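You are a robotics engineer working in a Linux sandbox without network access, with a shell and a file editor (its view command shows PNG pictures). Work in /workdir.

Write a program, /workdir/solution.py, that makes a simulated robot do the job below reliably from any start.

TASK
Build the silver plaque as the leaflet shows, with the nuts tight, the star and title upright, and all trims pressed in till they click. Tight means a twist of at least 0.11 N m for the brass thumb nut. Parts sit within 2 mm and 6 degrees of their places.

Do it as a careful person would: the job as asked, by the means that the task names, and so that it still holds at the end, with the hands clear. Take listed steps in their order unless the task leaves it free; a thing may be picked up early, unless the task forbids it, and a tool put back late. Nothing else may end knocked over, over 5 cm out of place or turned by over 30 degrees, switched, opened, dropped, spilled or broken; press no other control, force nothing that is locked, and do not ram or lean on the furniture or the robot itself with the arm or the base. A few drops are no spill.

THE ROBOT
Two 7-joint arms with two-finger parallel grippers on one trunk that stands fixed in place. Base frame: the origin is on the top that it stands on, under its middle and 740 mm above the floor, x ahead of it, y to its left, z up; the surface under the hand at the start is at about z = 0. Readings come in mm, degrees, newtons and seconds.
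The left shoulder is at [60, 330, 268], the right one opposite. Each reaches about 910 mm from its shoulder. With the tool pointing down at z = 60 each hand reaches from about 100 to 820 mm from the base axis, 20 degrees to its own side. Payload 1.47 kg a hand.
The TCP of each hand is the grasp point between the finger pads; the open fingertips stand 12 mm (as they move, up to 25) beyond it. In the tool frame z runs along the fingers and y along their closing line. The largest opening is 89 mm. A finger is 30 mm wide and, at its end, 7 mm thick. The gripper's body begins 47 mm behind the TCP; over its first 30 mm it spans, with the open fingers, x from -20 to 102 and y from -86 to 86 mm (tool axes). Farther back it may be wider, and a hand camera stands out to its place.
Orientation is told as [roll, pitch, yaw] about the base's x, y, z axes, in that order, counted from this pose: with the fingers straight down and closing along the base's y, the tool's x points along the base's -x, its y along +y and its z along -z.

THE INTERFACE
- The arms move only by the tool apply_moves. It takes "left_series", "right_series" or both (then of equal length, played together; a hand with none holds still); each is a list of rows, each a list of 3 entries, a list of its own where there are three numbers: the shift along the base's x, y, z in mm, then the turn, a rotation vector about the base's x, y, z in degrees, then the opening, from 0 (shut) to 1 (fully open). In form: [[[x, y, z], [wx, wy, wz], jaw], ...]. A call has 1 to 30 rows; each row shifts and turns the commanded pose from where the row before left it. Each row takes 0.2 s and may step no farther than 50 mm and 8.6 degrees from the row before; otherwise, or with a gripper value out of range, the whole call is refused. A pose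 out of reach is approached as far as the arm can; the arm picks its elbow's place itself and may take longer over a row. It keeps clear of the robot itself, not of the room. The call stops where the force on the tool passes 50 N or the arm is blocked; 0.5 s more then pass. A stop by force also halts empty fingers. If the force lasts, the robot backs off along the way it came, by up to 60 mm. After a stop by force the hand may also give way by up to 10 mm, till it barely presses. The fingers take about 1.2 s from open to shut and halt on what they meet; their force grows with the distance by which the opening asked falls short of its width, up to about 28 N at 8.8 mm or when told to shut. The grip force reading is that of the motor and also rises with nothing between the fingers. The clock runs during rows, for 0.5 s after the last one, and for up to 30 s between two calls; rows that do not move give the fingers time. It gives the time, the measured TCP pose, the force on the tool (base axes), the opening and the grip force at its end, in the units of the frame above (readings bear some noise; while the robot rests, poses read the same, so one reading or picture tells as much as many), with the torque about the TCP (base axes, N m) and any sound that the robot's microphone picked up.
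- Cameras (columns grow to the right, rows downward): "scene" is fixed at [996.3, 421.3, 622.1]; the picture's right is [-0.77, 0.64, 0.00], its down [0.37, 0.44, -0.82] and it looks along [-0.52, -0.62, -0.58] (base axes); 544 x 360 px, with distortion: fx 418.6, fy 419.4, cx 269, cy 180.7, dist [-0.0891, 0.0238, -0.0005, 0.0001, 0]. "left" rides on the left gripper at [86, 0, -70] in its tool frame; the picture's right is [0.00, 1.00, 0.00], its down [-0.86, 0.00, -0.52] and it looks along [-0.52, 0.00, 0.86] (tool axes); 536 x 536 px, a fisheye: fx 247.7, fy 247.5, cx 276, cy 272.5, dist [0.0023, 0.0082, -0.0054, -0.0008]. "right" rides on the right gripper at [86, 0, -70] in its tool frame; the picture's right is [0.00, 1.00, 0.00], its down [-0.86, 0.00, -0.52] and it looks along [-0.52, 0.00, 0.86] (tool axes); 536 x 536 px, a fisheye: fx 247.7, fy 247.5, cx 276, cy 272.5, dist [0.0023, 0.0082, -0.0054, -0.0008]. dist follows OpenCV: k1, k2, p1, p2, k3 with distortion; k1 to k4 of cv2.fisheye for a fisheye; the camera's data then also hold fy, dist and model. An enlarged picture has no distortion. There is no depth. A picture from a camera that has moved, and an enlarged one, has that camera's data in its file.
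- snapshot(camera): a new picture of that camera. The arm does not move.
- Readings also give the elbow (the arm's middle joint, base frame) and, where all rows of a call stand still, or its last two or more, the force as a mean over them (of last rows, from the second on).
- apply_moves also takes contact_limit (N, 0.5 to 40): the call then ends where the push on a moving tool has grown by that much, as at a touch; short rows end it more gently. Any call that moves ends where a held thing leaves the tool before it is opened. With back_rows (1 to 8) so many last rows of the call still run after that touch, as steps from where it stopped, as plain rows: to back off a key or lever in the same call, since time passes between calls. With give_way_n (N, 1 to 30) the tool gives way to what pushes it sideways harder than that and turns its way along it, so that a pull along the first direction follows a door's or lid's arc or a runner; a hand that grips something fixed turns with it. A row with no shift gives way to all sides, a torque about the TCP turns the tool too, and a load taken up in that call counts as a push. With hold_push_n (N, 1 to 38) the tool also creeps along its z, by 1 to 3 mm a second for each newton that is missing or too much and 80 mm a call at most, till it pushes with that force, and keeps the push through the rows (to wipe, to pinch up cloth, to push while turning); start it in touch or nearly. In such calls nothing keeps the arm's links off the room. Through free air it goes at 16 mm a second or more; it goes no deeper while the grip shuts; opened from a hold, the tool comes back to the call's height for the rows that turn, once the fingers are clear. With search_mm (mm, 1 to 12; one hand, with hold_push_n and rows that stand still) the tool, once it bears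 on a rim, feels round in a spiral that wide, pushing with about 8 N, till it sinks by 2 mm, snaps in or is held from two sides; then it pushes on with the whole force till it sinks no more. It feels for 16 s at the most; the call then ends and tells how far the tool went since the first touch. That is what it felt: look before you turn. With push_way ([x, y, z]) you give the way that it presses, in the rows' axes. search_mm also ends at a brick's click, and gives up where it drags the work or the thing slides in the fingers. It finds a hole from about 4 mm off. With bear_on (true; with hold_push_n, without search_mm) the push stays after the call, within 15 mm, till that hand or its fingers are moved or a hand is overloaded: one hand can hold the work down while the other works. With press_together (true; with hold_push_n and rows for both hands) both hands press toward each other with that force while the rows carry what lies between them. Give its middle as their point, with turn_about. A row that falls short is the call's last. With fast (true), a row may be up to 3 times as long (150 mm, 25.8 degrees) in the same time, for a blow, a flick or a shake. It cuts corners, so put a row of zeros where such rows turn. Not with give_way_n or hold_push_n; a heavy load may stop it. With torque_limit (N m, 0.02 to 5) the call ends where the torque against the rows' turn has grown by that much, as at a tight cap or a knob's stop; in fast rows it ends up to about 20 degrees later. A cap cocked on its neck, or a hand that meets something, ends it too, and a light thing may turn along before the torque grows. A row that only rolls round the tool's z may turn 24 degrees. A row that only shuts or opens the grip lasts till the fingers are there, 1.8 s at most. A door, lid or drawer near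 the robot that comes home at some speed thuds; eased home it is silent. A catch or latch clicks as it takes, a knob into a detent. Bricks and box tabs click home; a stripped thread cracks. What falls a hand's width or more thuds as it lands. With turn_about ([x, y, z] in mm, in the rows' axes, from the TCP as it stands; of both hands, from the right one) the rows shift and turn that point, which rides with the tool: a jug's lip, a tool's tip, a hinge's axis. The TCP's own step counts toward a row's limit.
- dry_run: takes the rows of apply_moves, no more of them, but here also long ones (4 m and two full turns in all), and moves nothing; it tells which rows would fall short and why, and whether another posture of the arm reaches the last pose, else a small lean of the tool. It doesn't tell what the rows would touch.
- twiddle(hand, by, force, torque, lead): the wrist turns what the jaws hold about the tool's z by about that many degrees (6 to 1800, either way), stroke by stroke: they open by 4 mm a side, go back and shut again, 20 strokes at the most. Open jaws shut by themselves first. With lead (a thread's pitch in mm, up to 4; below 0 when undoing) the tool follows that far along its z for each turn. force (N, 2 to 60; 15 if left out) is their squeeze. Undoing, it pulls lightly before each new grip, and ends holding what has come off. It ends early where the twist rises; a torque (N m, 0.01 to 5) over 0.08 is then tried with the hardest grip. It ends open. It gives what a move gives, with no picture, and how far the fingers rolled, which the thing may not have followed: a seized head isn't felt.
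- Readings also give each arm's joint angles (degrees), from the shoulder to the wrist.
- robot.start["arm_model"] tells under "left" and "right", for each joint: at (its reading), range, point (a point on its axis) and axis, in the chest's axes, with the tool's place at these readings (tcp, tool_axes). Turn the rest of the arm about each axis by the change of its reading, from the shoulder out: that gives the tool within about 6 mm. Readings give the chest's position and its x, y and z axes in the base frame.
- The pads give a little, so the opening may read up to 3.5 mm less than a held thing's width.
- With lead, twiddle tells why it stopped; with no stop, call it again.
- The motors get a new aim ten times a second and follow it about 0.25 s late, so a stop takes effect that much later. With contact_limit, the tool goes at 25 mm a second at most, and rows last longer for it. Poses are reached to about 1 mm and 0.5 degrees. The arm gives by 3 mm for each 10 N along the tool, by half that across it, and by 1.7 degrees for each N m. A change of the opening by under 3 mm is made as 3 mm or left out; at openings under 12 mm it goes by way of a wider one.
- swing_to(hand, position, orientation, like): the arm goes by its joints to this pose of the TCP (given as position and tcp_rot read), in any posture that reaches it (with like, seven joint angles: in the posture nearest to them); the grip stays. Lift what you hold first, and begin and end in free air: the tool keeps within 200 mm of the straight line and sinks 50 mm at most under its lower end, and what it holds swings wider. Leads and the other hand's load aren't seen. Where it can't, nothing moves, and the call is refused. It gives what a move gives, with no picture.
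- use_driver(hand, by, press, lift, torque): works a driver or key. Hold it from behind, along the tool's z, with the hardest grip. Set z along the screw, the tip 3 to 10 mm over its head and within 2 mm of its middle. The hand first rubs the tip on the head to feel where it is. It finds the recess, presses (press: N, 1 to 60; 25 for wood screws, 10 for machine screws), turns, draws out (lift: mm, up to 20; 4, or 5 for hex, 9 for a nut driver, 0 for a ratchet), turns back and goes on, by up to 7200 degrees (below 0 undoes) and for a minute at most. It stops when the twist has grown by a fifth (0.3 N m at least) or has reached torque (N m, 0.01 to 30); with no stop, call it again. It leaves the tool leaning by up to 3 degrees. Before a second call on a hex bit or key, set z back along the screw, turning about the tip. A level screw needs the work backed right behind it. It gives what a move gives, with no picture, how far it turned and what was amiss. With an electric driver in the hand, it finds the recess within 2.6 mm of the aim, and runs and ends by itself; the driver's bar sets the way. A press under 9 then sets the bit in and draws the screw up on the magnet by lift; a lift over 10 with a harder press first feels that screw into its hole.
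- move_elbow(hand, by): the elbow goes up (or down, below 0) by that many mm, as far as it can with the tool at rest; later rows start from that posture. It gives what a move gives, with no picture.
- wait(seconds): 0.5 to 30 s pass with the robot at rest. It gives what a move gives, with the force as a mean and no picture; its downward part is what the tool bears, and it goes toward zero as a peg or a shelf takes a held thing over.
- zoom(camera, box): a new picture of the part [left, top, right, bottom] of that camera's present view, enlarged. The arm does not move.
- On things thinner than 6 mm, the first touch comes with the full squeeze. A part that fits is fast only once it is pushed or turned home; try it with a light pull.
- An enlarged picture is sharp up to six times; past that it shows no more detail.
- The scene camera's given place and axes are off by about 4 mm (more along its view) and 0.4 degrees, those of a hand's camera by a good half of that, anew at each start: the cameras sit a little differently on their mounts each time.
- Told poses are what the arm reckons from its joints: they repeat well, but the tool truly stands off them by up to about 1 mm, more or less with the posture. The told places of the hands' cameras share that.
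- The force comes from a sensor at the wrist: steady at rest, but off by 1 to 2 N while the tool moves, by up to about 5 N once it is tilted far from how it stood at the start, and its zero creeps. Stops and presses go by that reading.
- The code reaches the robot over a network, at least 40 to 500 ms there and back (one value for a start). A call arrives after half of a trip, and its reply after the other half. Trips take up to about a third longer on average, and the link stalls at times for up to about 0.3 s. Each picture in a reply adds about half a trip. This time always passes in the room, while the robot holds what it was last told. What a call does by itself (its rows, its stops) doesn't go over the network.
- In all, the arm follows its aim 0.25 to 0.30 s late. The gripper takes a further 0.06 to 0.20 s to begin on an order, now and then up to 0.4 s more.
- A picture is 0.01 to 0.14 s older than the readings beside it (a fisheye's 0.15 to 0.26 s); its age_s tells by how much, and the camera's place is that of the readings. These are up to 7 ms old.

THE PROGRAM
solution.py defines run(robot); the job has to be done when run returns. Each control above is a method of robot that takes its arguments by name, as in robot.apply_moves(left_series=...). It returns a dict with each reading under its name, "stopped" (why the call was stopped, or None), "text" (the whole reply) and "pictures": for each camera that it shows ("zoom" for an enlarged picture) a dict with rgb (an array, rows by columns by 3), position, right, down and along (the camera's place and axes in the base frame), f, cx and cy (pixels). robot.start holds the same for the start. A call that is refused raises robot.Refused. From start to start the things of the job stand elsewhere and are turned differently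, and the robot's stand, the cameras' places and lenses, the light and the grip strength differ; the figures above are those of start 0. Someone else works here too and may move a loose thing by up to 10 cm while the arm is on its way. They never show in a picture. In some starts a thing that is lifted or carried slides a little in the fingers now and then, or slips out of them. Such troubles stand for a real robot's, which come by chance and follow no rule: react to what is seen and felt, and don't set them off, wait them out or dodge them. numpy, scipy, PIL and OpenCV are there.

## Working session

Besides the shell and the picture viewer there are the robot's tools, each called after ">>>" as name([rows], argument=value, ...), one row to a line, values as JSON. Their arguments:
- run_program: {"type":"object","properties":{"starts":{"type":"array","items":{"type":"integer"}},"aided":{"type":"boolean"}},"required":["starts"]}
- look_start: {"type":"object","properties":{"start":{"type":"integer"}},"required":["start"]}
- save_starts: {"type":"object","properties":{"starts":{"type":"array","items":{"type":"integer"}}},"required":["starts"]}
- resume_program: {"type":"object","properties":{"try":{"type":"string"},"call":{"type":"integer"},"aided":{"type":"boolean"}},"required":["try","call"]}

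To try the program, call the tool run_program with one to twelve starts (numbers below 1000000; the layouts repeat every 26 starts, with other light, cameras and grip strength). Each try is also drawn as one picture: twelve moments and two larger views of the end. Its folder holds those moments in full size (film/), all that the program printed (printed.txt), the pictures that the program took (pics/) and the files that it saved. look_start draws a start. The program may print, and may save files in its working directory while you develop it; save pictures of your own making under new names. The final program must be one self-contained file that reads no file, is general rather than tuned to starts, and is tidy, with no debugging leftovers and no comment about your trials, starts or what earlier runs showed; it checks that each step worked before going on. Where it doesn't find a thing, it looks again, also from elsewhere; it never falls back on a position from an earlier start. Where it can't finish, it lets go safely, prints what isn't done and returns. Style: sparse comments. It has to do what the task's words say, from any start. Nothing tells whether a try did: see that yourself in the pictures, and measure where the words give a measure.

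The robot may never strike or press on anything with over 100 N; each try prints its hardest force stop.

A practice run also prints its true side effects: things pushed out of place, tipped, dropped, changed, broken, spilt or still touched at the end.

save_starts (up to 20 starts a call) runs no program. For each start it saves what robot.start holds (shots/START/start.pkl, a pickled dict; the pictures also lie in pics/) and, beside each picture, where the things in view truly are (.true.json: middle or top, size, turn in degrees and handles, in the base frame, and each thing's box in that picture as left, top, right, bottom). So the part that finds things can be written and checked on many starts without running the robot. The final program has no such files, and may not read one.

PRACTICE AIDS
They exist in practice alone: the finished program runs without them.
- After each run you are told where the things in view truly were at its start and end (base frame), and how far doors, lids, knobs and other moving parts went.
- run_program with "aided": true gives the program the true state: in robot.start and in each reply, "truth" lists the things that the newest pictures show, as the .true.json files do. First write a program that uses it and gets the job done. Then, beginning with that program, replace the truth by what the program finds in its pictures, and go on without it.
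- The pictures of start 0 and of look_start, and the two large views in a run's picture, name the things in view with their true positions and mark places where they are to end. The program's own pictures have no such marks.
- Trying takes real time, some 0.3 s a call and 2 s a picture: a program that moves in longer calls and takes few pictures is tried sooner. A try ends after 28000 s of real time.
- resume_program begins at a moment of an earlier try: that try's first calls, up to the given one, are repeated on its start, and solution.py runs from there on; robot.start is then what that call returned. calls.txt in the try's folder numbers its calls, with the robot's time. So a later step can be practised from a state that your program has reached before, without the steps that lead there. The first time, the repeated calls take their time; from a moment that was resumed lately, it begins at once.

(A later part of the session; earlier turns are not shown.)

```bash
cd /workdir && cat src/h_job.py
```

```text
FIRST_TURN = 200.0  # by which a nut is turned as it is set on its post


class Job:
    def __init__(self, robot):
        self.rig = Rig(robot)
        self.left, self.right = self.rig.left, self.rig.right
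        self.bench = Bench(self.rig)
        self.stale, self.clicks, self.foiled = True, 0, []

    def steps(self):
        """(what is to be done, method, arguments), in the leaflet's order."""
        steps = [("finding the parts", self.find_parts), ("setting the small parts upright", self.tidy_all),
                 ("readying the right hand", self.change_hands)]
        steps += [(sheet.name, self.lay, sheet) for sheet in SHEETS]
        steps += [("parking the right hand", self.park, self.right)]
        steps += [("collar", self.put_collar, flat(*corner, FRONT)) for corner in CORNERS]
        steps += [("nut", self.put_nut, flat(*corner, NUT_BASE)) for corner in CORNERS]
        return steps + [(kind.name, self.put_trim, kind, seat) for kind, seat in TRIMS]

    def persist(self, name, step, *arguments):
        for _ in range(7):
            try:
                step(*arguments)
                return True
            except Trouble as trouble:
                print(f"{name}: {trouble}")
                self.let_go()
        return False

    def let_go(self):
        """Sets down what the hands hold and lifts them off the work."""
        self.stale = True
        for arm in (self.left, self.right):
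            try:
                if arm.load and abs(arm.gap - arm.load.width) < 4:
                    arm.rise()
                    self.put_back(arm)
            except Trouble as trouble:
                print(f"setting down: {trouble}")
            try:
                if arm.aim[2, 3] < SAFE_HEIGHT - 3 or arm.load:
                    self.release(arm, 5)
                    arm.travel(upright(arm.aim, max(SAFE_HEIGHT, arm.aim[2, 3])))
            except Trouble as trouble:
                print(f"backing off: {trouble}")

    def put_back(self, arm):
        arm.travel(shifted(arm.load.goal, UP * 25))
        arm.feel(27, 2.0, 1.5)
        self.release(arm, 6)

    def park(self, arm):
        goal = pose((450, -600 if arm is self.right else 420, 270), tool_axes(90 * arm.sign))
        if apart(goal, arm.aim) > 5:
            arm.travel(goal)

    def find_parts(self):
        bench, left = self.bench, self.left
        if not bench.sheets:
            bench.spot_sheets(bench.overview(self.right, 470, -300))
        self.park(self.right)
        if bench.tray is None:
            bench.find_tray()
        left.opening = 36
        if not left.mount.known:
            bench.calibrate(left)
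        bench.see_plaque(left)
        self.refresh()

    def change_hands(self):
        self.park(self.left)
        self.right.opening = 50
        self.bench.calibrate(self.right)

    def refresh(self):
        if self.stale:
            self.bench.survey()
            self.stale = False

    # Picking up and setting down

    def choose(self, options):
        """The best of the grips, with those counted down that are like one that has failed."""
        def promise(grip):
            return grip.score - 4 * sum(apart(grip.goal, goal) < 5 and abs(grip.goal[:3, 1] @ goal[:3, 1]) > 0.9
                                        for goal in self.foiled)

        return max(options, key=promise, default=None)

    def close_on(self, arm, grip, above):
        """Feels its way round the part from that far above, and grips it."""
        self.foiled.append(grip.goal)
        way = grip.goal[:3, 2]
        hover = shifted(grip.goal, -way * above)
        arm.go(hover, step=15)
        arm.settle(hover, 0.6)
        if arm.feel(above, 3.5, 2.5, way):
            if arm.off(grip.goal)[0] @ way > 1.5:
                raise Trouble(f"the fingers met something over the {grip.kind.name}")
            arm.feel(-1.0, way=way)
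        arm.grip(grip.width - 7)
        if not -3.5 < arm.gap - grip.width < 2.5:
            raise Trouble(f"the fingers missed the {grip.kind.name}")
        grip.held[:3, 3] += arm.off(grip.goal)[0] @ grip.goal[:3, :3] * (1, 0, 1)
        arm.load = grip

    def take(self, arm, grip, above):
        self.close_on(arm, grip, above)
        arm.rise()
        self.foiled.pop()

    @staticmethod
    def release(arm, spare):
        arm.load = None
        arm.grip(min(arm.gap + spare, 89))
        arm.rise()

    def confirm(self, part, grip):
        """Looks at the part from above the grip, and tells whether it still lies as it was thought to."""
        arm, kind = self.left, part.kind
        arm.travel(shifted(grip.goal, UP * 45), grip.opening)
        view = tinted(arm.look(around(carry(part.at, kind.points), 14)), kind.colour, part.at[:3, 3])
        at, quality = fit([view], kind.solid, part.at, (1.5, 1.5, 0, 0, 0, 2 * bool(kind.period)), (3, 2, 1, 1),
                          tinted_edge)
        return apart(at, part.at) < 2 and (quality + coverage([view], kind, at)) / 2 > min(0.5, part.quality - 0.15)

    def pick(self, part, plan):
        """Picks the part up by the best grip that plan gives for it, if there is one."""
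        grip = self.choose(plan(part))
        if grip and (part.misses or not self.confirm(part, grip)):
            self.bench.look_again(part)
            grip = self.choose(plan(part))
            if grip:
                self.left.travel(shifted(grip.goal, UP * 45), grip.opening)
        if grip:
            part.misses += 1
            top = carry(part.at, part.kind.points)[:, 2].max()
            self.take(self.left, grip, top + 5 + tip_reach(grip.width) - grip.goal[2, 3])
            self.bench.loose.remove(part)
        return grip

    def check_held(self, arm, grip):
        """Takes in by a look how the part sits in the fingers."""
        kind = grip.kind
        if kind in SHEETS:
            view = arm.look(carry(arm.at @ grip.held, around(kind.face.points))).riding()
            tries = [fit([view], kind.face, grip.held, (2, 1, 0.7, 1, 1, 1), (3, 2, 1, 1)),
                     fit([view], kind.face, grip.held, (8, 2, 4, 3, 10, 3), (9, 6, 3, 2, 1, 1))]
        else:
            middle = carry(grip.held, kind.middle)
            view = tinted(arm.look(carry(arm.at, around(middle[None], 34))).riding(), kind.colour, middle)
            tries = [fit([view], kind.solid, grip.held, loose, reaches, tinted_edge) for loose, reaches in (
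                ((1.5, 0.3, 0, 0, 0, 2 * (kind is STAR)), (3, 2, 1, 1)),
                ((6, 0.3, 3, 0, 12, 3 * (kind is STAR)), (7, 4, 2, 1, 1)))]
        held, quality = max(tries[0], (tries[1][0], tries[1][1] - 0.12), key=lambda t: t[1])
        if quality > (0.6 if kind in SHEETS else 0.4):
            grip.held = held

    def next_yaw(self, kind, at):
        """The yaw that the hand needs for the next pick of a part that lies so, or None if it has a choice."""
        if kind is TITLE:
            return yaw_of(at) - yaw_of(self.bench.plaque) + 90
        return bearing(at[:3, 2]) + 180 if tilt_of(at) > 35 else None

    def set_down(self, grip):
        """Sets the held part on a free spot of the tray, as near to upright as the hand can lean."""
        arm, kind, bench = self.left, grip.kind, self.bench
        lean, obstacles, options = righting(grip)[0], bench.obstacles(), []
        spots = carry(bench.tray, box(np.arange(-65, 130, 15), np.arange(-85, 86, 17), [TRAY]))
        margin = min(norm(kind.points[:, :2]).max(), 20)
        spots = [(obstacles.room(spot + ring(margin, 4, 12)), spot) for spot in spots]
        for yaw in range(70, 126, 18) if lean > 35 else range(45, 270, 20):
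            axes = tool_axes(yaw, lean)
            lies = pose(axes=axes) @ grip.held
            under = (*carry(lies, kind.middle)[:2], carry(lies, kind.points)[:, 2].min())
            for space, spot in spots:
                goal, then = pose(spot - under, axes), self.next_yaw(kind, lies)
                if space > 10 and (then is None or abs(wrap(then - arm.middle(spot))) < 100):
                    room = obstacles.hand_room(goal, grip.width + 8)
                    if room > 2 and arm.strain(goal) < WRIST_RANGE:
                        effort = (apart(goal, arm.aim) + abs(wrap(yaw - yaw_of_tool(arm.aim))) / 2
                                  + 5 * max(norm(carry(goal, WRIST)[:2] - (380, 280)) - 150, 0))
                        options.append((min(room, 5) + space / 4 - effort / 100, goal))
        if not options:
            raise Trouble(f"there is no free spot for the {kind.name}")
        goal = max(options, key=lambda option: option[0])[1]
        arm.travel(shifted(goal, UP * 22))
        arm.feel(16, 3.5, 3.0)
        if arm.at[2, 3] > goal[2, 3] + 2:
            arm.feel(10, 2.0, 0.8)
        part = Part(kind, arm.at @ grip.held, 0.0)
        self.release(arm, 8)
        bench.loose.append(part)
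        return part

    def tidy_grips(self, part):
        for grip in grips(self.left, part.kind, part.at, self.bench.obstacles(part),
                          (-CORNER, -6, 0, 6, CORNER), (4.0, 2.5, 1.0, -0.3)):
            # A part with a flat underside falls upright by itself from a slant.
            slant = max(0, righting(grip)[1] - 24 * (part.kind.foot is None))
            grip.score -= slant / 8 + abs((part.at[:3, :3].T @ grip.goal[:3, 1])[2]) * 10
            yield grip

    def tidy(self, part):
        """Lifts a part that lies badly and sets it down better; tells whether it could be gripped."""
        grip = self.pick(part, self.tidy_grips)
        if grip:
            self.bench.look_again(self.set_down(grip))
        return bool(grip)

    def tidy_all(self):
        self.refresh()
        for _ in range(16):
            tilted = [part for part in self.bench.loose if tilt_of(part.at) > 5 and part.misses < 2]
            if not any(self.tidy(part) for part in sorted(tilted, key=lambda p: apart(p.at, self.left.aim))):
                break

    def fetch(self, kind, seat):
        """Picks up a part of that kind so that it can be set on the seat."""
        bench, arm = self.bench, self.left

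        def plan(part):
            if tilt_of(part.at) > 5:
                return []
            obstacles = bench.obstacles(part)
            return placeable(arm, grips(arm, kind, part.at, obstacles, OFFSETS[kind], (4.0, 2.5, 1.0)),
                             bench.plaque @ seat, obstacles)

        self.refresh()
        for _ in range(7):
            parts = [part for part in bench.loose if part.kind is kind]
            parts.sort(key=lambda p: 3 * p.misses - 10 * min(p.quality, 0.6) - max((g.score for g in plan(p)), default=-9))
            if not parts:
                raise Trouble(f"no {kind.name} is to be seen")
            grip = self.pick(parts[0], plan)
            if grip:
                return grip
            if any(self.tidy(part) for part in parts):
                continue
            if not parts[0].misses:
                parts[0].misses += 1
                bench.look_again(parts[0])
            elif not self.make_room(parts[0]):
                break
        raise Trouble(f"the {kind.name} lies where it cannot be gripped")

    def make_room(self, part):
        near = [other for other in self.bench.loose if other is not part and apart(other.at, part.at) < 45]
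        return any(self.tidy(other) for other in sorted(near, key=lambda other: apart(other.at, part.at)))

    # Fitting

    def insert(self, arm, grip, goal, rim, sink):
        """Lowers the held part to goal. It meets a post or a hole at the height rim, and has to sink on from there."""
        bottom = carry(goal, grip.held[:3, 3])[2]
        hover = shifted(goal, UP * (rim - bottom + 2.5))
        arm.go(shifted(hover, UP * 8), hover, step=8)
        arm.settle(hover, 0.35, grip.held[:3, 3])

        def sunk():
            return rim - carry(arm.at, grip.held[:3, 3])[2]

        wanted = max(sink, rim - bottom - 1.2) if grip.kind in (*GEMS, TITLE) else sink
        if arm.feel(8.5) and sunk() < wanted:
            arm.press(9, lambda: sunk() > wanted)
        if sunk() < sink:
            arm.search(3.5)
        if sunk() < sink:
            raise Trouble(f"the {grip.kind.name} does not go in")
        if sunk() > 4 and arm.at[2, 3] > goal[2, 3] + 1:
            arm.feel(arm.at[2, 3] - goal[2, 3] + 1, 3.0, 2.0)

    @staticmethod
    def touch(arm, point, yaw, above, opening=0.0):
        """How far over the point the fingertips meet something."""
        goal = pose(point + UP * tip_reach(opening), tool_axes(yaw))
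        arm.travel(shifted(goal, UP * above), opening)
        arm.feel(above + 4, 2.0, 1.8)
        return arm.at[2, 3] - goal[2, 3]

    def square_yaw(self, arm, turned):
        """A yaw that is turned by so much against the plaque, or by half a turn more."""
        middle = arm.middle(self.bench.plaque[:3, 3])
        return middle + wrap(yaw_of(self.bench.plaque) + turned - middle, 180)

    def bring(self, arm, grip, seat, target, rim, sink, yaw):
        """Lowers the held part onto its seat, with the hand as near to that yaw as room allows."""
        bench, kind = self.bench, grip.kind

        def best(yaw):
            options = placings(arm, grip, bench.plaque @ seat, bench.obstacles())
            if not options or -grip.held[2, 2] < np.cos(np.radians(4 if kind is NUT else 12)):
                raise Trouble(f"the {kind.name} has shifted in the fingers")
            return max(options, key=lambda o: o[0] - abs(wrap(yaw_of_tool(o[1]) - yaw)) / 100)[1]

        bench.see_plaque(arm)
        above = shifted(best(yaw), UP * (POST_TOP + (40 if kind in SHEETS else 20) - seat[2, 3]))
        arm.travel(above, then=[pose(above[:3, 3], tool_axes(yaw - FIRST_TURN))] * (kind is NUT))
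        # Part and seat are measured from one place, so that the camera's errors cancel.
        self.check_held(arm, grip)
        bench.sight(arm, target)
        self.insert(arm, grip, best(yaw_of_tool(arm.aim)), rim, sink)
        if not kind.period:
            grip.held[1, 3] = 0
        dragged = (arm.at @ grip.held - bench.plaque @ seat)[:3, 3]
        bench.plaque = shifted(bench.plaque, dragged * (1, 1, 0))

    def lay(self, sheet):
        """Lays the sheet on the stack and pats it, on its ends too if it lies high."""
        arm, bench = self.right, self.bench
        self.park(self.left)
        if sheet in bench.laid:
            bench.see_plaque(arm)
        else:
            self.drop_in(sheet)
        for k, x in enumerate((0, 0) if sheet is MIRROR else (-22, 58, -56, -22)):
            point = carry(bench.plaque @ sheet.seat, (x, 0, sheet.height))
            high = self.touch(arm, point, self.square_yaw(arm, 90), POST_TOP + 8 - point[2], 20 * (sheet is MIRROR))
            if high > 2:
                arm.press(8)
            arm.rise()
            if k == 0 and high < 2:
                break
        if not -2.5 <= high <= 2:
            bench.laid.remove(sheet)
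            bench.sheets[sheet] = shifted(bench.plaque @ sheet.seat, UP * max(high, 0))
            raise Trouble(f"the {sheet.name} is {high:.1f} mm off its height")

    def drop_in(self, sheet):
        """Takes the sheet by its edges and lets it down over its posts, unless it is there already."""
        arm, bench = self.right, self.bench
        at = bench.see_sheet(arm, sheet)
        if at[2, 3] != CARD_REST:
            bench.see_plaque(arm)
        off = inverse(bench.plaque @ sheet.seat) @ at
        if norm(off[:3, 3]) < 2.5 and abs(wrap(yaw_of(off), sheet.period)) < 4 and tilt_of(off) < 2 and not bench.upturned:
            del bench.sheets[sheet]
            return bench.laid.append(sheet)
        obstacles = bench.obstacles(sheet)
        grip = self.choose(placeable(arm, sheet_grips(arm, sheet, at, obstacles), bench.plaque @ sheet.seat, obstacles))
        if not grip:
            raise Trouble(f"the {sheet.name} lies where it cannot be gripped")
        arm.travel(shifted(grip.goal, -35 * grip.goal[:3, 2]), grip.opening)
        self.take(arm, grip, 10)
        del bench.sheets[sheet]
        if tilt_of(at) > 3:
            arm.go(pose((*arm.aim[:2, 3], SAFE_HEIGHT + 2.5 * min(tilt_of(at), 35)), arm.aim[:3, :3]))
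        if bench.upturned:
            arm, grip = self.left, self.turn_over(grip)
        self.bring(arm, grip, sheet.seat, corner_posts(CORNERS, LEDGE), PIN_TOP if sheet is MIRROR else POST_TOP, 3.5,
                   yaw_of_tool(arm.aim))
        bench.laid.append(sheet)
        self.release(arm, 6)
        self.park(self.left)

    def turn_over(self, grip):
        """Passes the held card to the left hand, which takes its opposite bar from the other side."""
        right, left, sheet = self.right, self.left, grip.kind
        right.travel(pose((450, -25, 190), tool_axes(-90, 90)))
        self.check_held(right, grip)
        at = right.at @ grip.held @ pose(UP * SHEET, turn((180, 0, 0)))
        ways = [way for way in sheet.ways if abs(heading(way[0]) @ grip.held[1, :3]) > 0.7]
        angle, width, middle, _ = max(ways, key=lambda way: norm(carry(at, (*way[2], 0)) - right.at[:3, 3]))
        goal = max((at @ pose((*middle, tip_reach(width)), tool_axes(angle + side)) for side in (-90, 90)),
                   key=lambda goal: goal[2, 0])
        taken = Grip(sheet, goal, inverse(goal) @ at, width, width + 14)
        try:
            left.travel(shifted(goal, -180 * goal[:3, 2]), taken.opening)
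            self.close_on(left, taken, 12)
        finally:
            free = right if left.load else left
            free.load = None
            free.grip(free.gap + 8)
            free.go(shifted(free.aim, -180 * free.aim[:3, 2]), step=20)
            self.park(free)
        taken.goal = grip.goal @ grip.held @ inverse(taken.held)
        return taken

    def has(self, kind, seat):
        return any(other is kind and at is seat for other, at in self.bench.fitted)

    def forget(self, seat):
        self.bench.fitted = [(kind, at) for kind, at in self.bench.fitted if at is not seat]

    def put_collar(self, seat):
        arm, bench = self.left, self.bench
        if self.has(COLLAR, seat):
            bench.see_plaque(arm)
        else:
            self.bring(arm, self.fetch(COLLAR, seat), seat, corner_posts([seat[:2, 3]], LEDGE), POST_TOP, 3.5, 90)
            bench.fitted.append((COLLAR, seat))
            self.release(arm, 6)
        high = self.touch(arm, carry(bench.plaque @ seat, UP * COLLAR.height), yaw_of_tool(arm.aim), 12, 9.5)
        if high > 2:
            arm.press(10)
        arm.rise()
        if high < -2.5:
            self.forget(seat)
        if abs(high) > 2.5:
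            raise Trouble(f"the collar is {high:.1f} mm off its height")

    def sweep(self, seat):
        """The first and the last yaw of a stroke over that post."""
        arm, place = self.left, carry(self.bench.plaque @ seat, UP * 28)
        yaws = list(arm.middle(place) + np.arange(140, -141, -10))
        obstacles = self.bench.obstacles()
        free = list(itertools.takewhile(
            lambda yaw: obstacles.hand_room(pose(place + UP * 20, tool_axes(yaw)), 24) > 5, yaws[6:]))
        return yaws[0], free[-1] if free else yaws[6]

    def put_nut(self, seat):
        arm, bench = self.left, self.bench
        if self.has(NUT, seat):
            bench.see_plaque(arm)
        else:
            self.start_nut(seat)
        high = self.touch(arm, carry(bench.plaque @ seat, UP * NUT.height), self.sweep(seat)[0], 16)
        arm.rise(8)
        if high < -2.5:
            self.forget(seat)
            raise Trouble("the nut is not on its post")
        self.screw_down(seat, max(high, 0))
        bench.see_plaque(arm)
        high = self.touch(arm, carry(bench.plaque @ seat, UP * NUT.height), 90, 10)
        arm.rise()
        if abs(high) > 2:
            raise Trouble(f"the nut is {high:.1f} mm off its height")

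    def start_nut(self, seat):
        """Sets a nut on its post and gives it a first turn about its own axis."""
        arm = self.left
        (first, last), lead = self.sweep(seat), shifted(seat, UP * (NUT_LEAD - NUT_BASE))
        grip = self.fetch(NUT, lead)
        self.bring(arm, grip, lead, corner_posts([seat[:2, 3]], NUT_BASE), POST_TOP, 1.2, first - 10)
        self.bench.fitted.append((NUT, seat))
        arm.load = None
        centre = inverse(pose(grip.held[:3, 3]))
        base, now = carry(arm.aim, grip.held[:3, 3]) - UP * 1.2, first + wrap(yaw_of_tool(arm.aim) - first + 150) - 150
        goals = [pose(base, tool_axes(yaw)) @ centre for yaw in np.arange(now, max(last, now - FIRST_TURN), -8)]
        arm.play(arm.rows(goals), goals[-1], torque_limit=0.15)
        self.release(arm, 7)

    def screw_down(self, seat, high):
        """Turns the nut down from that height over its seat, stroke by stroke, until it is tight."""
        arm, width = self.left, NUT.ways[0][1]
        first, last = self.sweep(seat)
        count = int(np.ceil((first - last) / 23))
        angle, lead = (first - last) / count, (first - last) / 360

        def start():
            return pose(carry(self.bench.plaque @ seat, UP * (max(high, 0) + 3.5 + tip_reach(width))), tool_axes(first))

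        arm.travel(shifted(start(), UP * 16), width + 7, [pose(start()[:3, 3], tool_axes(last))])
        arm.settle(shifted(start(), UP * 16), 0.35)
        if arm.feel(16, 4, 2.5):
            raise Trouble("the fingers do not get round the nut")
        for _ in range(int(4000 / (first - last))):
            shut, sink = width - 3, np.clip(high, 0, lead)
            rows = [arm.row(opening=shut), arm.row(-1.6 * UP, opening=shut)]
            rows += [arm.row(by=-angle * UP, opening=shut)] * count
            rows += [arm.row(), arm.row((1.6 - sink) * UP)] + [arm.row(by=angle * UP)] * count
            high -= lead
            if arm.play(rows, start(), torque_limit=0.11) or high < -2:
                arm.grip(width + 7)
                arm.go(pose(start()[:3, 3], tool_axes(yaw_of_tool(arm.aim))), start())
                tight = self.clinch(arm)
                arm.grip(width + 7)
                if tight:
                    return arm.rise()
                arm.go(pose(start()[:3, 3], tool_axes(yaw_of_tool(arm.aim))), start())
        raise Trouble("the nut does not get tight")

    @staticmethod
    def clinch(arm):
        """Turns slowly with the hardest grip, pushing so that the plaque stays; tells whether the twist held twice."""
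        arm.grip(0)
        stops = 0
        for _ in range(7):
            rows = [arm.row(-2.5 * UP)] + [arm.row(by=-2 * UP)] * 8 + [arm.row(2.5 * UP)]
            stopped = arm.play(rows, torque_limit=0.17)
            stops = stops + 1 if stopped and "torque" in stopped else 0
            if stops == 2:
                return True
        return False

    def put_trim(self, kind, seat):
        arm, bench = self.left, self.bench
        if not self.has(kind, seat):
            grip, self.clicks = self.fetch(kind, seat), self.rig.clicks
            target, rim = (MIDDLE_POST, PIN_TOP) if kind is STAR else (FRONT_FACE, FRONT + kind.depth)
            self.bring(arm, grip, seat, target, rim, 2.0, 90)
            bench.fitted.append((kind, seat))
            self.release(arm, 4.5)
        place = self.check_trim(kind, seat)
        yaw = self.square_yaw(arm, 90 if kind is TITLE else 0)
        high = self.touch(arm, carry(place, UP * kind.height), yaw, 12)
        if high < 3:
            arm.press(42, lambda: self.rig.clicks > self.clicks)
        arm.rise()
        if self.rig.clicks == self.clicks:
            high = self.touch(arm, carry(place, UP * kind.height), yaw, 8)
            arm.rise()
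            if high > 1:
                raise Trouble(f"the {kind.name} has not gone home")
            print(f"{kind.name}: it is down, but no click was heard")

    def check_trim(self, kind, seat):
        """The trim's pose, after a look that shows it in its place and the right way up."""
        arm, bench = self.left, self.bench
        bench.see_plaque(arm)
        place = bench.plaque @ seat
        view = tinted(arm.look(around(carry(place, kind.points), 14)), kind.colour, place[:3, 3])
        at, quality = fit([view], kind.solid, place, (1.5, 1.5, 0, 0, 0, 5 * bool(kind.period)), (3, 2, 1, 1), tinted_edge)
        if kind is TITLE:
            reading, clearness = read_title([view], at)
            at = at @ flat(0, 0, 0, 180 * (clearness > 0.3 and reading[:3, 0] @ at[:3, 0] < 0))
        if quality < 0.3 or abs(yaw_of(inverse(place) @ at)) > 5:
            self.forget(seat)
            raise Trouble(f"the {kind.name} is not in its place")
        return at


def run(robot):
    job = Job(robot)
    steps = job.steps()
    while steps and job.persist(*steps[0]):
        steps.pop(0)
    for arm in (job.right, job.left):
        job.persist(f"parking the {arm.side} hand", job.park, arm)
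    print("Not done: " + ", ".join(step[0] for step in steps) if steps else "The plaque is built.")
```

```bash
cd /workdir && cat src/e_arm.py src/g_bench.py
```

```text
class Trouble(Exception):
    """A step did not work."""


SAFE_HEIGHT = 112.0
GIVE = np.array([0.12, 0.12, 0.3])  # mm by which the arm gives for each newton


def finger_boxes(gap):
    """The spans of the pads, their backing and the knuckles, in the tool's frame."""
    tip, half = tip_reach(gap), gap / 2
    return [spans for side in (-1, 1) for spans in (
        ((-15, 15), (side * half, side * (half + 6.5)), (tip - 40, tip)),
        ((-9, 9), (side * half, side * (half + 12.5)), (tip - 45, tip - 8)),
        ((-15, 15), (side * min(half, 12), side * (1.45 * half + 30)), (-60, tip - 42)))]


BODY = ((-25, 28), (-62, 62), (-130, -45))
WRIST = (0, 0, -247)


def yaw_of_tool(at):
    return yaw_of(at[:3, :3] @ FINGERS_DOWN)


def upright(at, height):
    return pose((*at[:2, 3], height), tool_axes(yaw_of_tool(at)))


def leans(at):
    return bool(at[2, 2] > -0.95)


def cramped(joints):
    """By how many degrees the upper arm is too near to the leaflet's top edge, or wound up too far."""
    inward, down, twist = joints[:3]
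    return max(10 - inward, down - inward - 18, abs(down) - 52, abs(twist) - 75)


class Arm:
    """One arm; aim is the pose that it has been told to hold."""

    def __init__(self, rig, side):
        self.rig, self.side = rig, side
        self.mount, self.model = Mount(), rig.reading["arm_model"][side]
        first = View(rig.reading["pictures"][side], self.mount)
        self.lens, self.mount.white = first.lens, white_of(first.rgb)
        self.sign = 1 if side == "left" else -1
        self.shoulder = np.array([60.0, 330.0 * self.sign, 268.0])
        self.opening, self.aim, self.load = self.gap, self.at, None

    def read(self, name):
        return self.rig.reading[f"{self.side}_{name}"]

    @property
    def at(self):
        axes = Rotation.from_euler("xyz", self.read("tcp_rot"), degrees=True).as_matrix()
        return pose(self.read("position"), axes @ FINGERS_DOWN)

    @property
    def gap(self):
        return self.read("finger_gap")

    @property
    def joints(self):
        return np.array(self.read("joint angles"), float)

    @property
    def force(self):
        return np.array(self.read("ft_force"), float)

    def middle(self, place):
        """The yaw at which the wrist is near the middle of its range, over that place."""
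        return 155 * self.sign + bearing(place[:2] - self.shoulder[:2])

    def beyond(self, goal):
        """How far goal lies outside the reach of a nearly straight arm."""
        wrist = carry(goal, WRIST) - self.shoulder
        return norm(wrist[:2]) - 76 - np.sqrt(max(640 ** 2 - wrist[2] ** 2, 0))

    def strain(self, goal):
        return abs(wrap(yaw_of_tool(goal) - self.middle(goal[:3, 3]))) + 360 * (self.beyond(goal) > 0)

    def rates(self, joints):
        """How the tool shifts, in metres, and turns with each joint."""
        moved, axes = np.eye(4), []
        for angle, at, point, axis in zip(joints, self.model["at"], self.model["point"], self.model["axis"]):
            axes.append((carry(moved, point), moved[:3, :3] @ axis))
            moved = moved @ pose(point, turn(np.multiply(axis, angle - at))) @ inverse(pose(point))
        tcp = carry(moved, self.model["tcp"])
        return np.array([np.r_[np.cross(axis, tcp - point) / 1000, axis] for point, axis in axes]).T

    def cramp(self, joints, rows):
        """How cramped the arm gets on these rows, along which its joints turn as little as they can."""
        worst = cramped(joints)
        for shift, by, _ in rows:
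            joints = joints + np.linalg.pinv(self.rates(joints)) @ np.r_[np.degrees(shift) / 1000, by]
            worst = max(worst, cramped(joints))
        return worst

    def swivel(self, goals):
        """Swings the elbow round, with the tool at rest, if the arm would get cramped on its way through the goals."""
        rows = self.rows(goals)
        options = [(self.cramp(self.joints, rows), [])]
        for side in (1, -1) * int(options[0][0] > 0):
            way = [self.joints]
            for count in range(1, 7):
                idle = np.linalg.svd(self.rates(way[-1]))[2][-1]
                way.append(way[-1] + 22 * side * np.sign(idle[0] - idle[2]) * idle)
                options.append((max(self.cramp(way[-1], rows), -12) + count, way[1:]))
        orientation = Rotation.from_matrix(self.aim[:3, :3] @ FINGERS_DOWN).as_euler("xyz", degrees=True)
        for like in min(options, key=lambda option: option[0])[1]:
            if self.rig.call("swing_to", hand=self.side, position=self.aim[:3, 3].tolist(),
                             orientation=orientation.tolist(), like=like.tolist())["stopped"]:
                self.aim = self.at
                break

    def rows(self, goals, step=48.0, pause=0):
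        """Rows from the aim through the goals, which keep the wrist in its range."""
        rows, last = [], self.aim
        near = self.middle(last[:3, 3]) + self.sign * self.joints[6]
        for goal in goals:
            yaws = [around + wrap(yaw_of_tool(a) - around)
                    for a, around in ((last, near), (goal, self.middle(goal[:3, 3])))]
            leans = [turn(-UP * yaw) @ a[:3, :3] for yaw, a in zip(yaws, (last, goal))]
            lean, shift = turn_of(leans[1] @ leans[0].T), goal[:3, 3] - last[:3, 3]
            rolls = norm(shift) + norm(lean) + abs(last[2, 2] + 1) < 1e-6
            swing = np.hypot(yaws[1] - yaws[0], norm(lean)) / (23.0 if rolls else 8.2)
            count = int(np.ceil(max(norm(shift) / step, swing, 1e-6)))
            axes = [turn(UP * np.interp(k, (0, 1), yaws)) @ turn(lean * k) @ leans[0]
                    for k in np.linspace(0, 1, count + 1)]
            rows += [self.row(shift / count, turn_of(b @ a.T)) for a, b in zip(axes, axes[1:])] + [self.row()] * pause
            last, near = goal, yaws[1]
        return rows

    def row(self, shift=(0, 0, 0), by=(0, 0, 0), opening=None):
        return [[round(float(v), 4) for v in shift], [round(float(v), 4) for v in by],
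                float(np.clip((self.opening if opening is None else opening) / 89, 0, 1))]

    def play(self, rows, aim=None, **options):
        """Runs the rows, which end at aim if that is known, and tells why they stopped, if they did."""
        for first in range(0, len(rows), 30):
            stopped = self.rig.call("apply_moves", **{f"{self.side}_series": rows[first:first + 30]},
                                    **options)["stopped"]
            if stopped:
                break
        self.aim = self.at if stopped or aim is None else aim
        if self.load and self.gap < self.load.width - 4:
            raise Trouble(f"the {self.load.kind.name} has slipped out")
        return stopped

    def off(self, goal, point=(0, 0, 0)):
        """The shift of a point of the tool, and the turn, that are still missing to goal."""
        at = self.at
        return carry(goal, point) - carry(at, point), turn_of(goal[:3, :3] @ at[:3, :3].T)

    def go(self, *goals, step=48.0):
        for _ in range(3):
            stopped = self.play(self.rows(goals, step, 1), goals[-1])
            shift, angle = self.off(goals[-1])
            if stopped or (norm(shift) < 2.5 and norm(angle) < 1.5):
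                break
            self.aim, goals = self.at, goals[-1:]
        if stopped or norm(shift) > 4 or norm(angle) > 3:
            raise Trouble(f"the {self.side} hand did not get to {goals[-1][:3, 3].round()}")
        self.aim = nudged(goals[-1], -0.3 * np.r_[shift, angle])

    def travel(self, goal, opening=None, then=()):
        """Goes up, across with the fingers down, and down to goal, with the elbow set for the poses that come then."""
        start = self.aim
        heights = [max(a[2, 3], SAFE_HEIGHT) for a in (start, goal)]
        top = shifted(goal, UP * (heights[1] - goal[2, 3]))
        up = [shifted(start, UP * (heights[0] - start[2, 3]))] * int(start[2, 3] < SAFE_HEIGHT - 3)
        if abs(self.joints[2]) > 90:
            # Only an arm that is drawn in can unwind.
            up.append(pose(self.shoulder + (330, 0, -30), tool_axes(155 * self.sign)))
        across = [upright(start, heights[0])] * leans(start) + [upright(goal, heights[1]) if leans(goal) else top]
        down = [top] * leans(goal) + [goal] * int(goal[2, 3] < heights[1])
        if opening is not None:
            self.opening = opening
        if self.cramp(self.joints, self.rows([*up, *across, *down, *then])) <= 0:
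            self.go(*up, *across, *down)
        else:
            for stage, ahead in ((up, []), (across, across), (down, [*down, *then])):
                if ahead:
                    self.swivel(ahead)
                if stage:
                    self.go(*stage)
        if opening is not None and abs(self.gap - opening) > 2.5:
            self.grip(opening)

    def settle(self, goal, within, point=(0, 0, 25)):
        """Takes out what the arm is still off goal; it ignores steps of a millimetre, so it comes anew."""
        for _ in range(3):
            shift, angle = self.off(goal, point)
            if norm(shift[:2]) < within and abs(shift[2]) < 0.4 + within and norm(angle) < 0.1 + within:
                break
            shift -= np.cross(np.radians(angle), goal[:3, :3] @ point)
            away = np.cross(UP, heading(bearing(goal[:3, 3] - self.shoulder))) + 3 * UP
            self.play([self.row(0.65 * shift + away, 0.65 * angle + UP), self.row(-away, -UP), self.row()])
        self.aim = goal

    def feel(self, down, limit=2.0, step=1.2, way=-UP):
        """Moves slowly down by so much, and tells whether something was met on the way."""
        goal = shifted(self.aim, way * down)
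        return bool(self.play(self.rows([goal], step), goal, contact_limit=limit))

    def rise(self, by=14.0):
        if self.feel(-by, 7.0, 3.5):
            raise Trouble(f"the {self.side} hand is caught")

    def grip(self, opening):
        self.opening = opening
        self.play([self.row()], self.aim)

    def ease(self, rest):
        """Gives way until the force on the tool is back at rest."""
        for _ in range(4):
            if norm(self.force - rest) < 2.5:
                break
            self.play([self.row(GIVE * (self.force - rest)), self.row()])
        self.aim = self.at

    def search(self, width):
        """Feels round under a light push until the held part sinks in."""
        rest = self.force
        self.play([self.row()] * 3, hold_push_n=8, search_mm=width)
        self.ease(rest)

    def press(self, force, done=lambda: False):
        """Pushes down harder and harder, giving way to the sides, until done() or up to that force."""
        rest = self.force
        for _ in range(8):
            load = self.force - rest
            if done() or (load[2] > force - 2 and norm(load[:2]) < force / 5):
                break
            step = GIVE * (*load[:2], -min(10.0, force - load[2]))
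            if self.play([self.row(step / 2)] * 2 + [self.row()]):
                break
        self.ease(rest)

    def look(self, points=None):
        """A picture of the hand's camera, enlarged round the points if any are given."""
        if points is None:
            picture = self.rig.picture("snapshot", camera=self.side)[self.side]
        else:
            frame = zoom_box(self.lens, carry(inverse(self.at @ CAMERA @ self.mount.fix), points))
            picture = self.rig.picture("zoom", camera=self.side, box=frame)["zoom"]
        view = View(picture, self.mount)
        view.tool = view.told @ inverse(CAMERA)
        view.hide([carry(view.tool, box(*spans)) for spans in [BODY] + finger_boxes(self.gap)])
        return view

    def look_from(self, goal, points=None, opening=None):
        """Looks from goal, or from as near to it as the arm reaches."""
        inward = heading(bearing(self.shoulder - goal[:3, 3]))
        self.travel(shifted(goal, inward * max(self.beyond(goal) + 12, 0)), opening)
        return self.look(points)


class Rig:
    def __init__(self, robot):
        self.robot, self.reading, self.clicks = robot, dict(robot.start), 0
        self.left, self.right = Arm(self, "left"), Arm(self, "right")

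    def ask(self, name, **arguments):
        try:
            reply = getattr(self.robot, name)(**arguments)
        except self.robot.Refused as refusal:
            raise Trouble(f"{name} was refused: {refusal}") from refusal
        self.clicks += sum(line.startswith("heard") and ("snap" in line or "click" in line)
                           for line in reply["text"].splitlines())
        return reply

    def call(self, name, **arguments):
        self.reading = self.ask(name, **arguments)
        return self.reading

    def picture(self, name, **arguments):
        return self.ask(name, **arguments)["pictures"]


class Part:
    def __init__(self, kind, at, quality):
        self.kind, self.at, self.quality, self.misses = kind, at, quality, 0


class Bench:
    """What lies where on the table, as the hands' cameras show it."""

    def __init__(self, rig):
        self.left, self.right = rig.left, rig.right
        self.plaque, self.tray, self.upturned = None, None, False
        self.sheets, self.laid, self.loose, self.fitted = {}, [], [], []

    def obstacles(self, without=None):
        things = [(self.tray, loop) for loop in TRAY_LOOPS]
        things += [(self.plaque, points) for points in (oblong(170, 126, BOARD), oblong(134, 90, self.front))]
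        things += [(self.plaque, ring(3.2, POST_TOP, 12, *corner)) for corner in CORNERS]
        things += [(self.plaque, ring(2.6, PIN_TOP, 12, WINDOW_X)), (self.plaque, ring(5.0, SHOULDER, 12, WINDOW_X))]
        things += [(self.plaque @ seat, kind.points) for kind, seat in self.fitted]
        things += [(at, sheet.points) for sheet, at in self.sheets.items() if sheet is not without]
        return Obstacles(things + [(part.at, part.kind.points) for part in self.loose if part is not without])

    @property
    def front(self):
        return max([BOARD] + [sheet.seat[2, 3] + SHEET for sheet in self.laid])

    def overviews(self, arm):
        """Wide views of the table: from where the hand is, then from other places."""
        if arm.aim[2, 3] < SAFE_HEIGHT:
            arm.travel(upright(arm.aim, 135))
        yield arm.look()
        for x, y in ((470, 300), (470, 50), (600, -50), (420, 400), (360, -200)):
            yield self.overview(arm, x, y * arm.sign)

    @staticmethod
    def overview(arm, x, y):
        return arm.look_from(overhead(arm, (x, y), 270))

    @staticmethod
    def laid_out(view, z):
        return TopView(view, (290, view.place[1] - 400), (690, view.place[1] + 400), z, 2.0)

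    def find_tray(self):
        for view in self.overviews(self.left):
            found = self.laid_out(view, 7).outlines(TRAY_LOOPS, ["silver"])
            if found and found[0][0] > 0.6:
                self.tray = shifted(found[0][1], -UP * 7)
                return
        raise Trouble("the tray is not to be seen")

    def spot_plaque(self, view):
        found = self.laid_out(view, 16).outlines(BOARD_LOOPS, ["board"], 180)
        resting = [at for at in self.sheets.values() if at[2, 3] == CARD_REST]
        return [shifted(at, -UP * 16) for _, at in found
                if at[0, 3] < 640 and all(apart(at, other) > 60 for other in resting)][:2]

    def fit_plaque(self, arm, rough):
        """Looks closely at the board, and tells whether it is there."""
        view = arm.look_from(overhead(arm, rough[:3, 3]), carry(rough, around(BOARD_SOLID.points, 14)))
        view.hide([carry(at, sheet.points) for sheet, at in self.sheets.items()])
        at, quality = max((fit([view], BOARD_SOLID, rough, (9, 9, 1, 0, 0, 5), reaches, board_edge)
                           for reaches in ((4, 2, 1, 1), (12, 7, 4, 2, 1, 1))), key=lambda t: t[1])
        stayed = self.plaque is not None and apart(at, self.plaque) < 3
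        if quality < (0.35 if stayed else 0.52) or abs(at[2, 3]) > 3.5:
            return False
        turned = [at, at @ flat(0, 0, 0, 180)]
        if self.plaque is None:
            # The middle post, which stands out against the smooth wood, is nearer to the top end.
            marks = [crispness(view, carry(a, POST_HEAD)) for a in turned]
            if max(marks) < max(6, 2.5 * min(marks)):
                return False
        else:
            marks = [a[:3, 0] @ self.plaque[:3, 0] for a in turned]
        self.plaque = shifted(turned[int(np.argmax(marks))], -UP * at[2, 3])
        return True

    def see_plaque(self, arm):
        if self.plaque is not None and self.fit_plaque(arm, self.plaque):
            return
        for view in self.overviews(arm):
            for rough in self.spot_plaque(view):
                if self.fit_plaque(arm, rough) or any(self.fit_plaque(arm, at) for at in self.spot_plaque(arm.look())[:1]):
                    return
        raise Trouble("the plaque back is not to be seen")

    def sight(self, arm, target):
        """Corrects the plaque's pose by the posts or holes that the held part goes to, as far as they show."""
        view = arm.look(carry(self.plaque, around(target.points, 14)))
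        view.hide([carry(view.tool @ arm.load.held, arm.load.kind.points)])
        if view.shows(view.project(carry(self.plaque, target.points))).mean() < 0.2:
            return
        loose = (1.5, 1.5, 0, 0, 0, np.ptp(target.points[:, 0]) > 50)
        at, quality = max((fit([view], target, self.plaque, loose, (reach, 1.3, 0.8, 0.8),
                               first_edge if target is FRONT_FACE else any_edge) for reach in (1.3, 2.5)),
                          key=lambda t: t[1])
        if quality < 0.4:
            raise Trouble("the plaque is not where it was")
        self.plaque = at

    def spot_sheet(self, view, sheet, levels, colours):
        """(score, pose) of what looks like the sheet, best first; what is known to be another sheet scores less."""
        others = {**{other: self.plaque @ other.seat for other in self.laid}, **self.sheets}
        taken = [at @ flat(WINDOW_X * (sheet is MIRROR), 0, 0) for other, at in others.items() if other is not sheet]
        found = [(score - 0.3 * any(apart(at, other) < 14 for other in taken), shifted(at, -UP * sheet.height))
                 for z in levels for score, at in self.laid_out(view, z).outlines(sheet.loops, colours, sheet.period)]
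        places = []
        for score, at in sorted(found, key=lambda f: -f[0]):
            if 325 < at[0, 3] < 655 and all(apart(at, other) > 25 for _, other in places):
                places.append((score, at))
        return places

    def spot_leaning(self, view, sheet, colours):
        """(score, pose) of what looks like the sheet on the slopes that rest against the plaque."""
        rim = np.vstack([oblong(170, 126, BOARD), oblong(134, 90, self.front), np.c_[CORNERS, [POST_TOP] * 4]])
        found = []
        for way, tilt in itertools.product(range(0, 360, 30), (45, 65)):
            axes = turn(UP * way) @ turn((0, tilt, 0))
            props = rim[rim[:, 2] < np.ptp(sheet.points[:, 1]) * np.sin(np.radians(tilt))]
            slope = self.plaque @ pose(axes[:, 2] * (props @ axes[:, 2]).max(), axes)
            seen = view.within(slope)
            if seen.place[2] > 0.5 * norm(seen.place):
                top = TopView(seen, (-95, -140), (115, 140), sheet.height, 2.0)
                found += [(score, slope @ shifted(at, -UP * sheet.height))
                          for score, at in top.outlines(sheet.loops, colours, sheet.period)]
        return sorted(((score, at) for score, at in found if 10 < at[2, 3] < 75 and apart(at, self.plaque) < 125),
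                      key=lambda f: -f[0])

    def spot_sheets(self, view):
        for sheet in sorted(SHEETS, key=lambda s: s is MIRROR):
            found = self.spot_sheet(view, sheet, [CARD_REST + SHEET], [sheet.colour])
            if found and found[0][0] > 0.55:
                self.sheets[sheet] = found[0][1]

    @staticmethod
    def resting(arm, sheet, rough):
        """A close view of the sheet, and its pose if it lies on its rests."""
        view = arm.look_from(overhead(arm, carry(rough, UP * 70), max(135, rough[2, 3] + 110)),
                             carry(rough, around(sheet.points, 18)))
        level = flat(*rough[:2, 3], CARD_REST, yaw_of(rough))
        at, quality = max((fit([view], sheet.face, level, (9, 9, 2, 0, 0, 4), (reach, 5, 3, 2, 1, 1))
                           for reach in (5, 10)), key=lambda t: t[1])
        rests = quality > 0.68 and abs(at[2, 3] - CARD_REST) < (1.8 if arm.mount.known else 7)
        return view, flat(*at[:2, 3], CARD_REST, yaw_of(at)) if rests and side_shown(view, sheet, at) else None

    def fit_sheet(self, arm, sheet, rough):
        """Looks closely at the sheet, from three sides if it is off its rests, and tells whether it is there."""
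        view, at = self.resting(arm, sheet, rough)
        if at is None:
            over = (*carry(rough, UP * 100)[:2], max(160, rough[2, 3] + 125))
            views = [view] + [arm.look_from(pose(over, tool_axes(yaw * arm.sign)), carry(rough, around(sheet.points, 18)))
                              for yaw in (80, 180)]
            at, quality = locate_sheet(views, sheet, rough)
            covered = apart(at, self.plaque) < 30 and at[2, 3] < sheet.seat[2, 3] - 2.5
            if quality < 0.55 or covered or not side_shown(view, sheet, at):
                return False
        self.sheets[sheet], self.upturned = at, side_shown(view, sheet, at) == "back"
        return True

    def see_sheet(self, arm, sheet):
        if sheet in self.sheets and self.fit_sheet(arm, sheet, self.sheets.pop(sheet)):
            return self.sheets[sheet]
        colours = [sheet.colour] + ["brown"] * (sheet is not MIRROR)
        for view in self.overviews(arm):
            found = self.spot_sheet(view, sheet, (5, 19, 40, 62), colours) + self.spot_leaning(view, sheet, colours)[:1]
            if any(self.fit_sheet(arm, sheet, rough) for _, rough in sorted(found, key=lambda f: -f[0])[:2]):
                return self.sheets[sheet]
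        raise Trouble(f"the {sheet.name} is not to be seen")

    def calibrate(self, arm):
        """Finds how the camera sits on the hand, from views of one card at different rolls of the wrist."""
        for sheet in (BLUE, BROWN, RED) if arm is self.left else (BROWN, RED, BLUE):
            at = self.resting(arm, sheet, self.sheets[sheet])[1] if sheet in self.sheets else None
            if at is None:
                continue
            views = []
            for yaw, height, over in ((65, 130, 1), (65, 150, 0), (150, 150, 0), (235, 150, 0), (250, 130, 1)):
                axes = tool_axes(yaw * arm.sign)
                views.append(arm.look_from(pose((*at[:2, 3], height) - axes @ (over * CAMERA[0, 3], 0, 0), axes),
                                           carry(at, around(sheet.points, 12))))
            at, quality = calibrate(views, sheet.face, at, (9, 9, 0.1, 0.1, 0.1, 3), (9, 5, 3, 2, 1, 1))
            arm.mount.known = quality > 0.6
            if arm.mount.known:
                return
            arm.mount.fix = np.eye(4)
        self.spot_sheets(self.overview(arm, 470, -200))
        raise Trouble("no card shows well enough to check the camera by")

    def examine(self, kind, rough, doubt=False):
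        """The small part near rough, seen from three sides, or from five if there is doubt; else None."""
        arm, frame, views = self.left, around(rough[None], 38 if kind.period else 24), []
        for yaws in ((70, 160, 245), (115, 205)):
            views += [arm.look_from(pose((*rough[:2], max(SAFE_HEIGHT, rough[2] + 85)), tool_axes(yaw)), frame, 36)
                      for yaw in sorted(yaws, reverse=yaw_of_tool(arm.aim) % 360 > 160)]
            at, quality = locate(views, kind, rough)
            if quality < 0.3 or (quality > 0.6 and not doubt):
                break
        if quality <= 0.4:
            return None
        floor = self.obstacles().level_under(at[:3, 3])
        gap = min((level - at[2, 3] for level in (floor, floor + kind.depth)), key=abs)
        return Part(kind, shifted(at, UP * gap) if tilt_of(at) < 1 and abs(gap) < 2.2 else at, quality)

    def look_again(self, part):
        self.loose.remove(part)
        found = self.examine(part.kind, carry(part.at, part.kind.middle), part.misses > 0)
        if found is None or any(apart(found.at, other.at) < 8 for other in self.loose):
            raise Trouble(f"the {part.kind.name} is no longer where it was")
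        part.at, part.quality = found.at, found.quality
        self.loose.append(part)

    def wanted(self, kind):
        return kind.count - sum(other is kind for other, _ in self.fitted)

    def missing(self):
        return [kind for kind in KINDS if sum(part.kind is kind for part in self.loose) < self.wanted(kind)]

    def tile(self, x, y, yaw):
        """A view of a piece of the table, and the small parts that show in it."""
        view = self.left.look_from(pose((x, y, 230), tool_axes(yaw)), around(np.array([[x, y, 10.0]]), 105), 36)
        bare = copy.copy(view)
        bare.hidden = view.hidden.copy()
        bare.hide([carry(self.plaque, box((-85, 85), (-63, 63), (0, BOARD))),
                   carry(self.plaque, box((-67, 67), (-45, 45), (BOARD, self.front)))]
                  + [carry(self.plaque @ seat, kind.points) for kind, seat in self.fitted]
                  + [carry(at, sheet.points) for sheet, at in self.sheets.items()])
        return view, TopView(bare, (max(x - 120, 305), y - 130), (x + 120, y + 130), 10).small_parts()

    def on_plaque(self):
        self.see_plaque(self.left)
        view = self.left.look(carry(self.plaque, around(BOARD_SOLID.points, 14)))
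        view.hide([carry(self.plaque @ seat, kind.points) for kind, seat in self.fitted])
        middle = self.plaque[:3, 3]
        return [found for found in TopView(view, middle - 105, middle + 105, self.front + 5).small_parts()
                if (abs(carry(inverse(self.plaque), found[2][:3, 3])[:2]) < (85, 63)).all()]

    def take_in(self, sightings, known, kinds):
        """Adds the sighted parts of these kinds; those not known to lie there are looked at closely."""
        places = []
        for kind, _, at in sorted(sightings, key=lambda found: -found[1]):
            if not any(other.covers(there, at[:3, 3]) for other, there in places):
                places.append((kind, at))
        places = [(kind, at) for kind, at in places if kind in kinds]
        while places:
            kind, at = places.pop(int(np.argmin([apart(at, self.left.aim) for _, at in places])))
            same = [part for part in known + self.loose
                    if part.kind is kind and norm(carry(part.at, kind.middle)[:2] - at[:2, 3]) < 6]
            part = same[0] if same else self.examine(kind, at[:3, 3])
            if part and not any(apart(part.at, other.at) < 8 for other in self.loose):
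                self.loose.append(part)

    def survey(self):
        """Finds the small parts: round the tray first, and farther off while any is missing."""
        known, self.loose = self.loose, []
        y = self.tray[1, 3]
        views, found = zip(*(self.tile(*place, 180) for place in
                             ((400, y - 90), (560, y - 90), (560, y + 90), (400, y + 90))))
        tray, quality = fit(views, TRAY_FACE, self.tray, (9, 9, 0, 0, 0, 4), (9, 5, 3, 2, 1.5))
        if quality < 0.25:
            self.find_tray()
            raise Trouble("the tray has moved")
        if apart(tray, self.tray) > 1.5:
            known = []
        self.tray = tray
        self.take_in(sum(found, []), known, [kind for kind in KINDS if self.wanted(kind)])
        if self.missing():
            self.take_in(self.on_plaque(), [], self.missing())
        for dy, x, yaw in ((-130, 430, 240), (-130, 590, 120), (-330, 590, 120), (-330, 430, 120),
                           (70, 430, 110), (70, 600, 240), (250, 560, 180), (250, 400, 180)):
            if self.missing():
                self.take_in(self.tile(x, y + dy, yaw)[1], [], self.missing())
```

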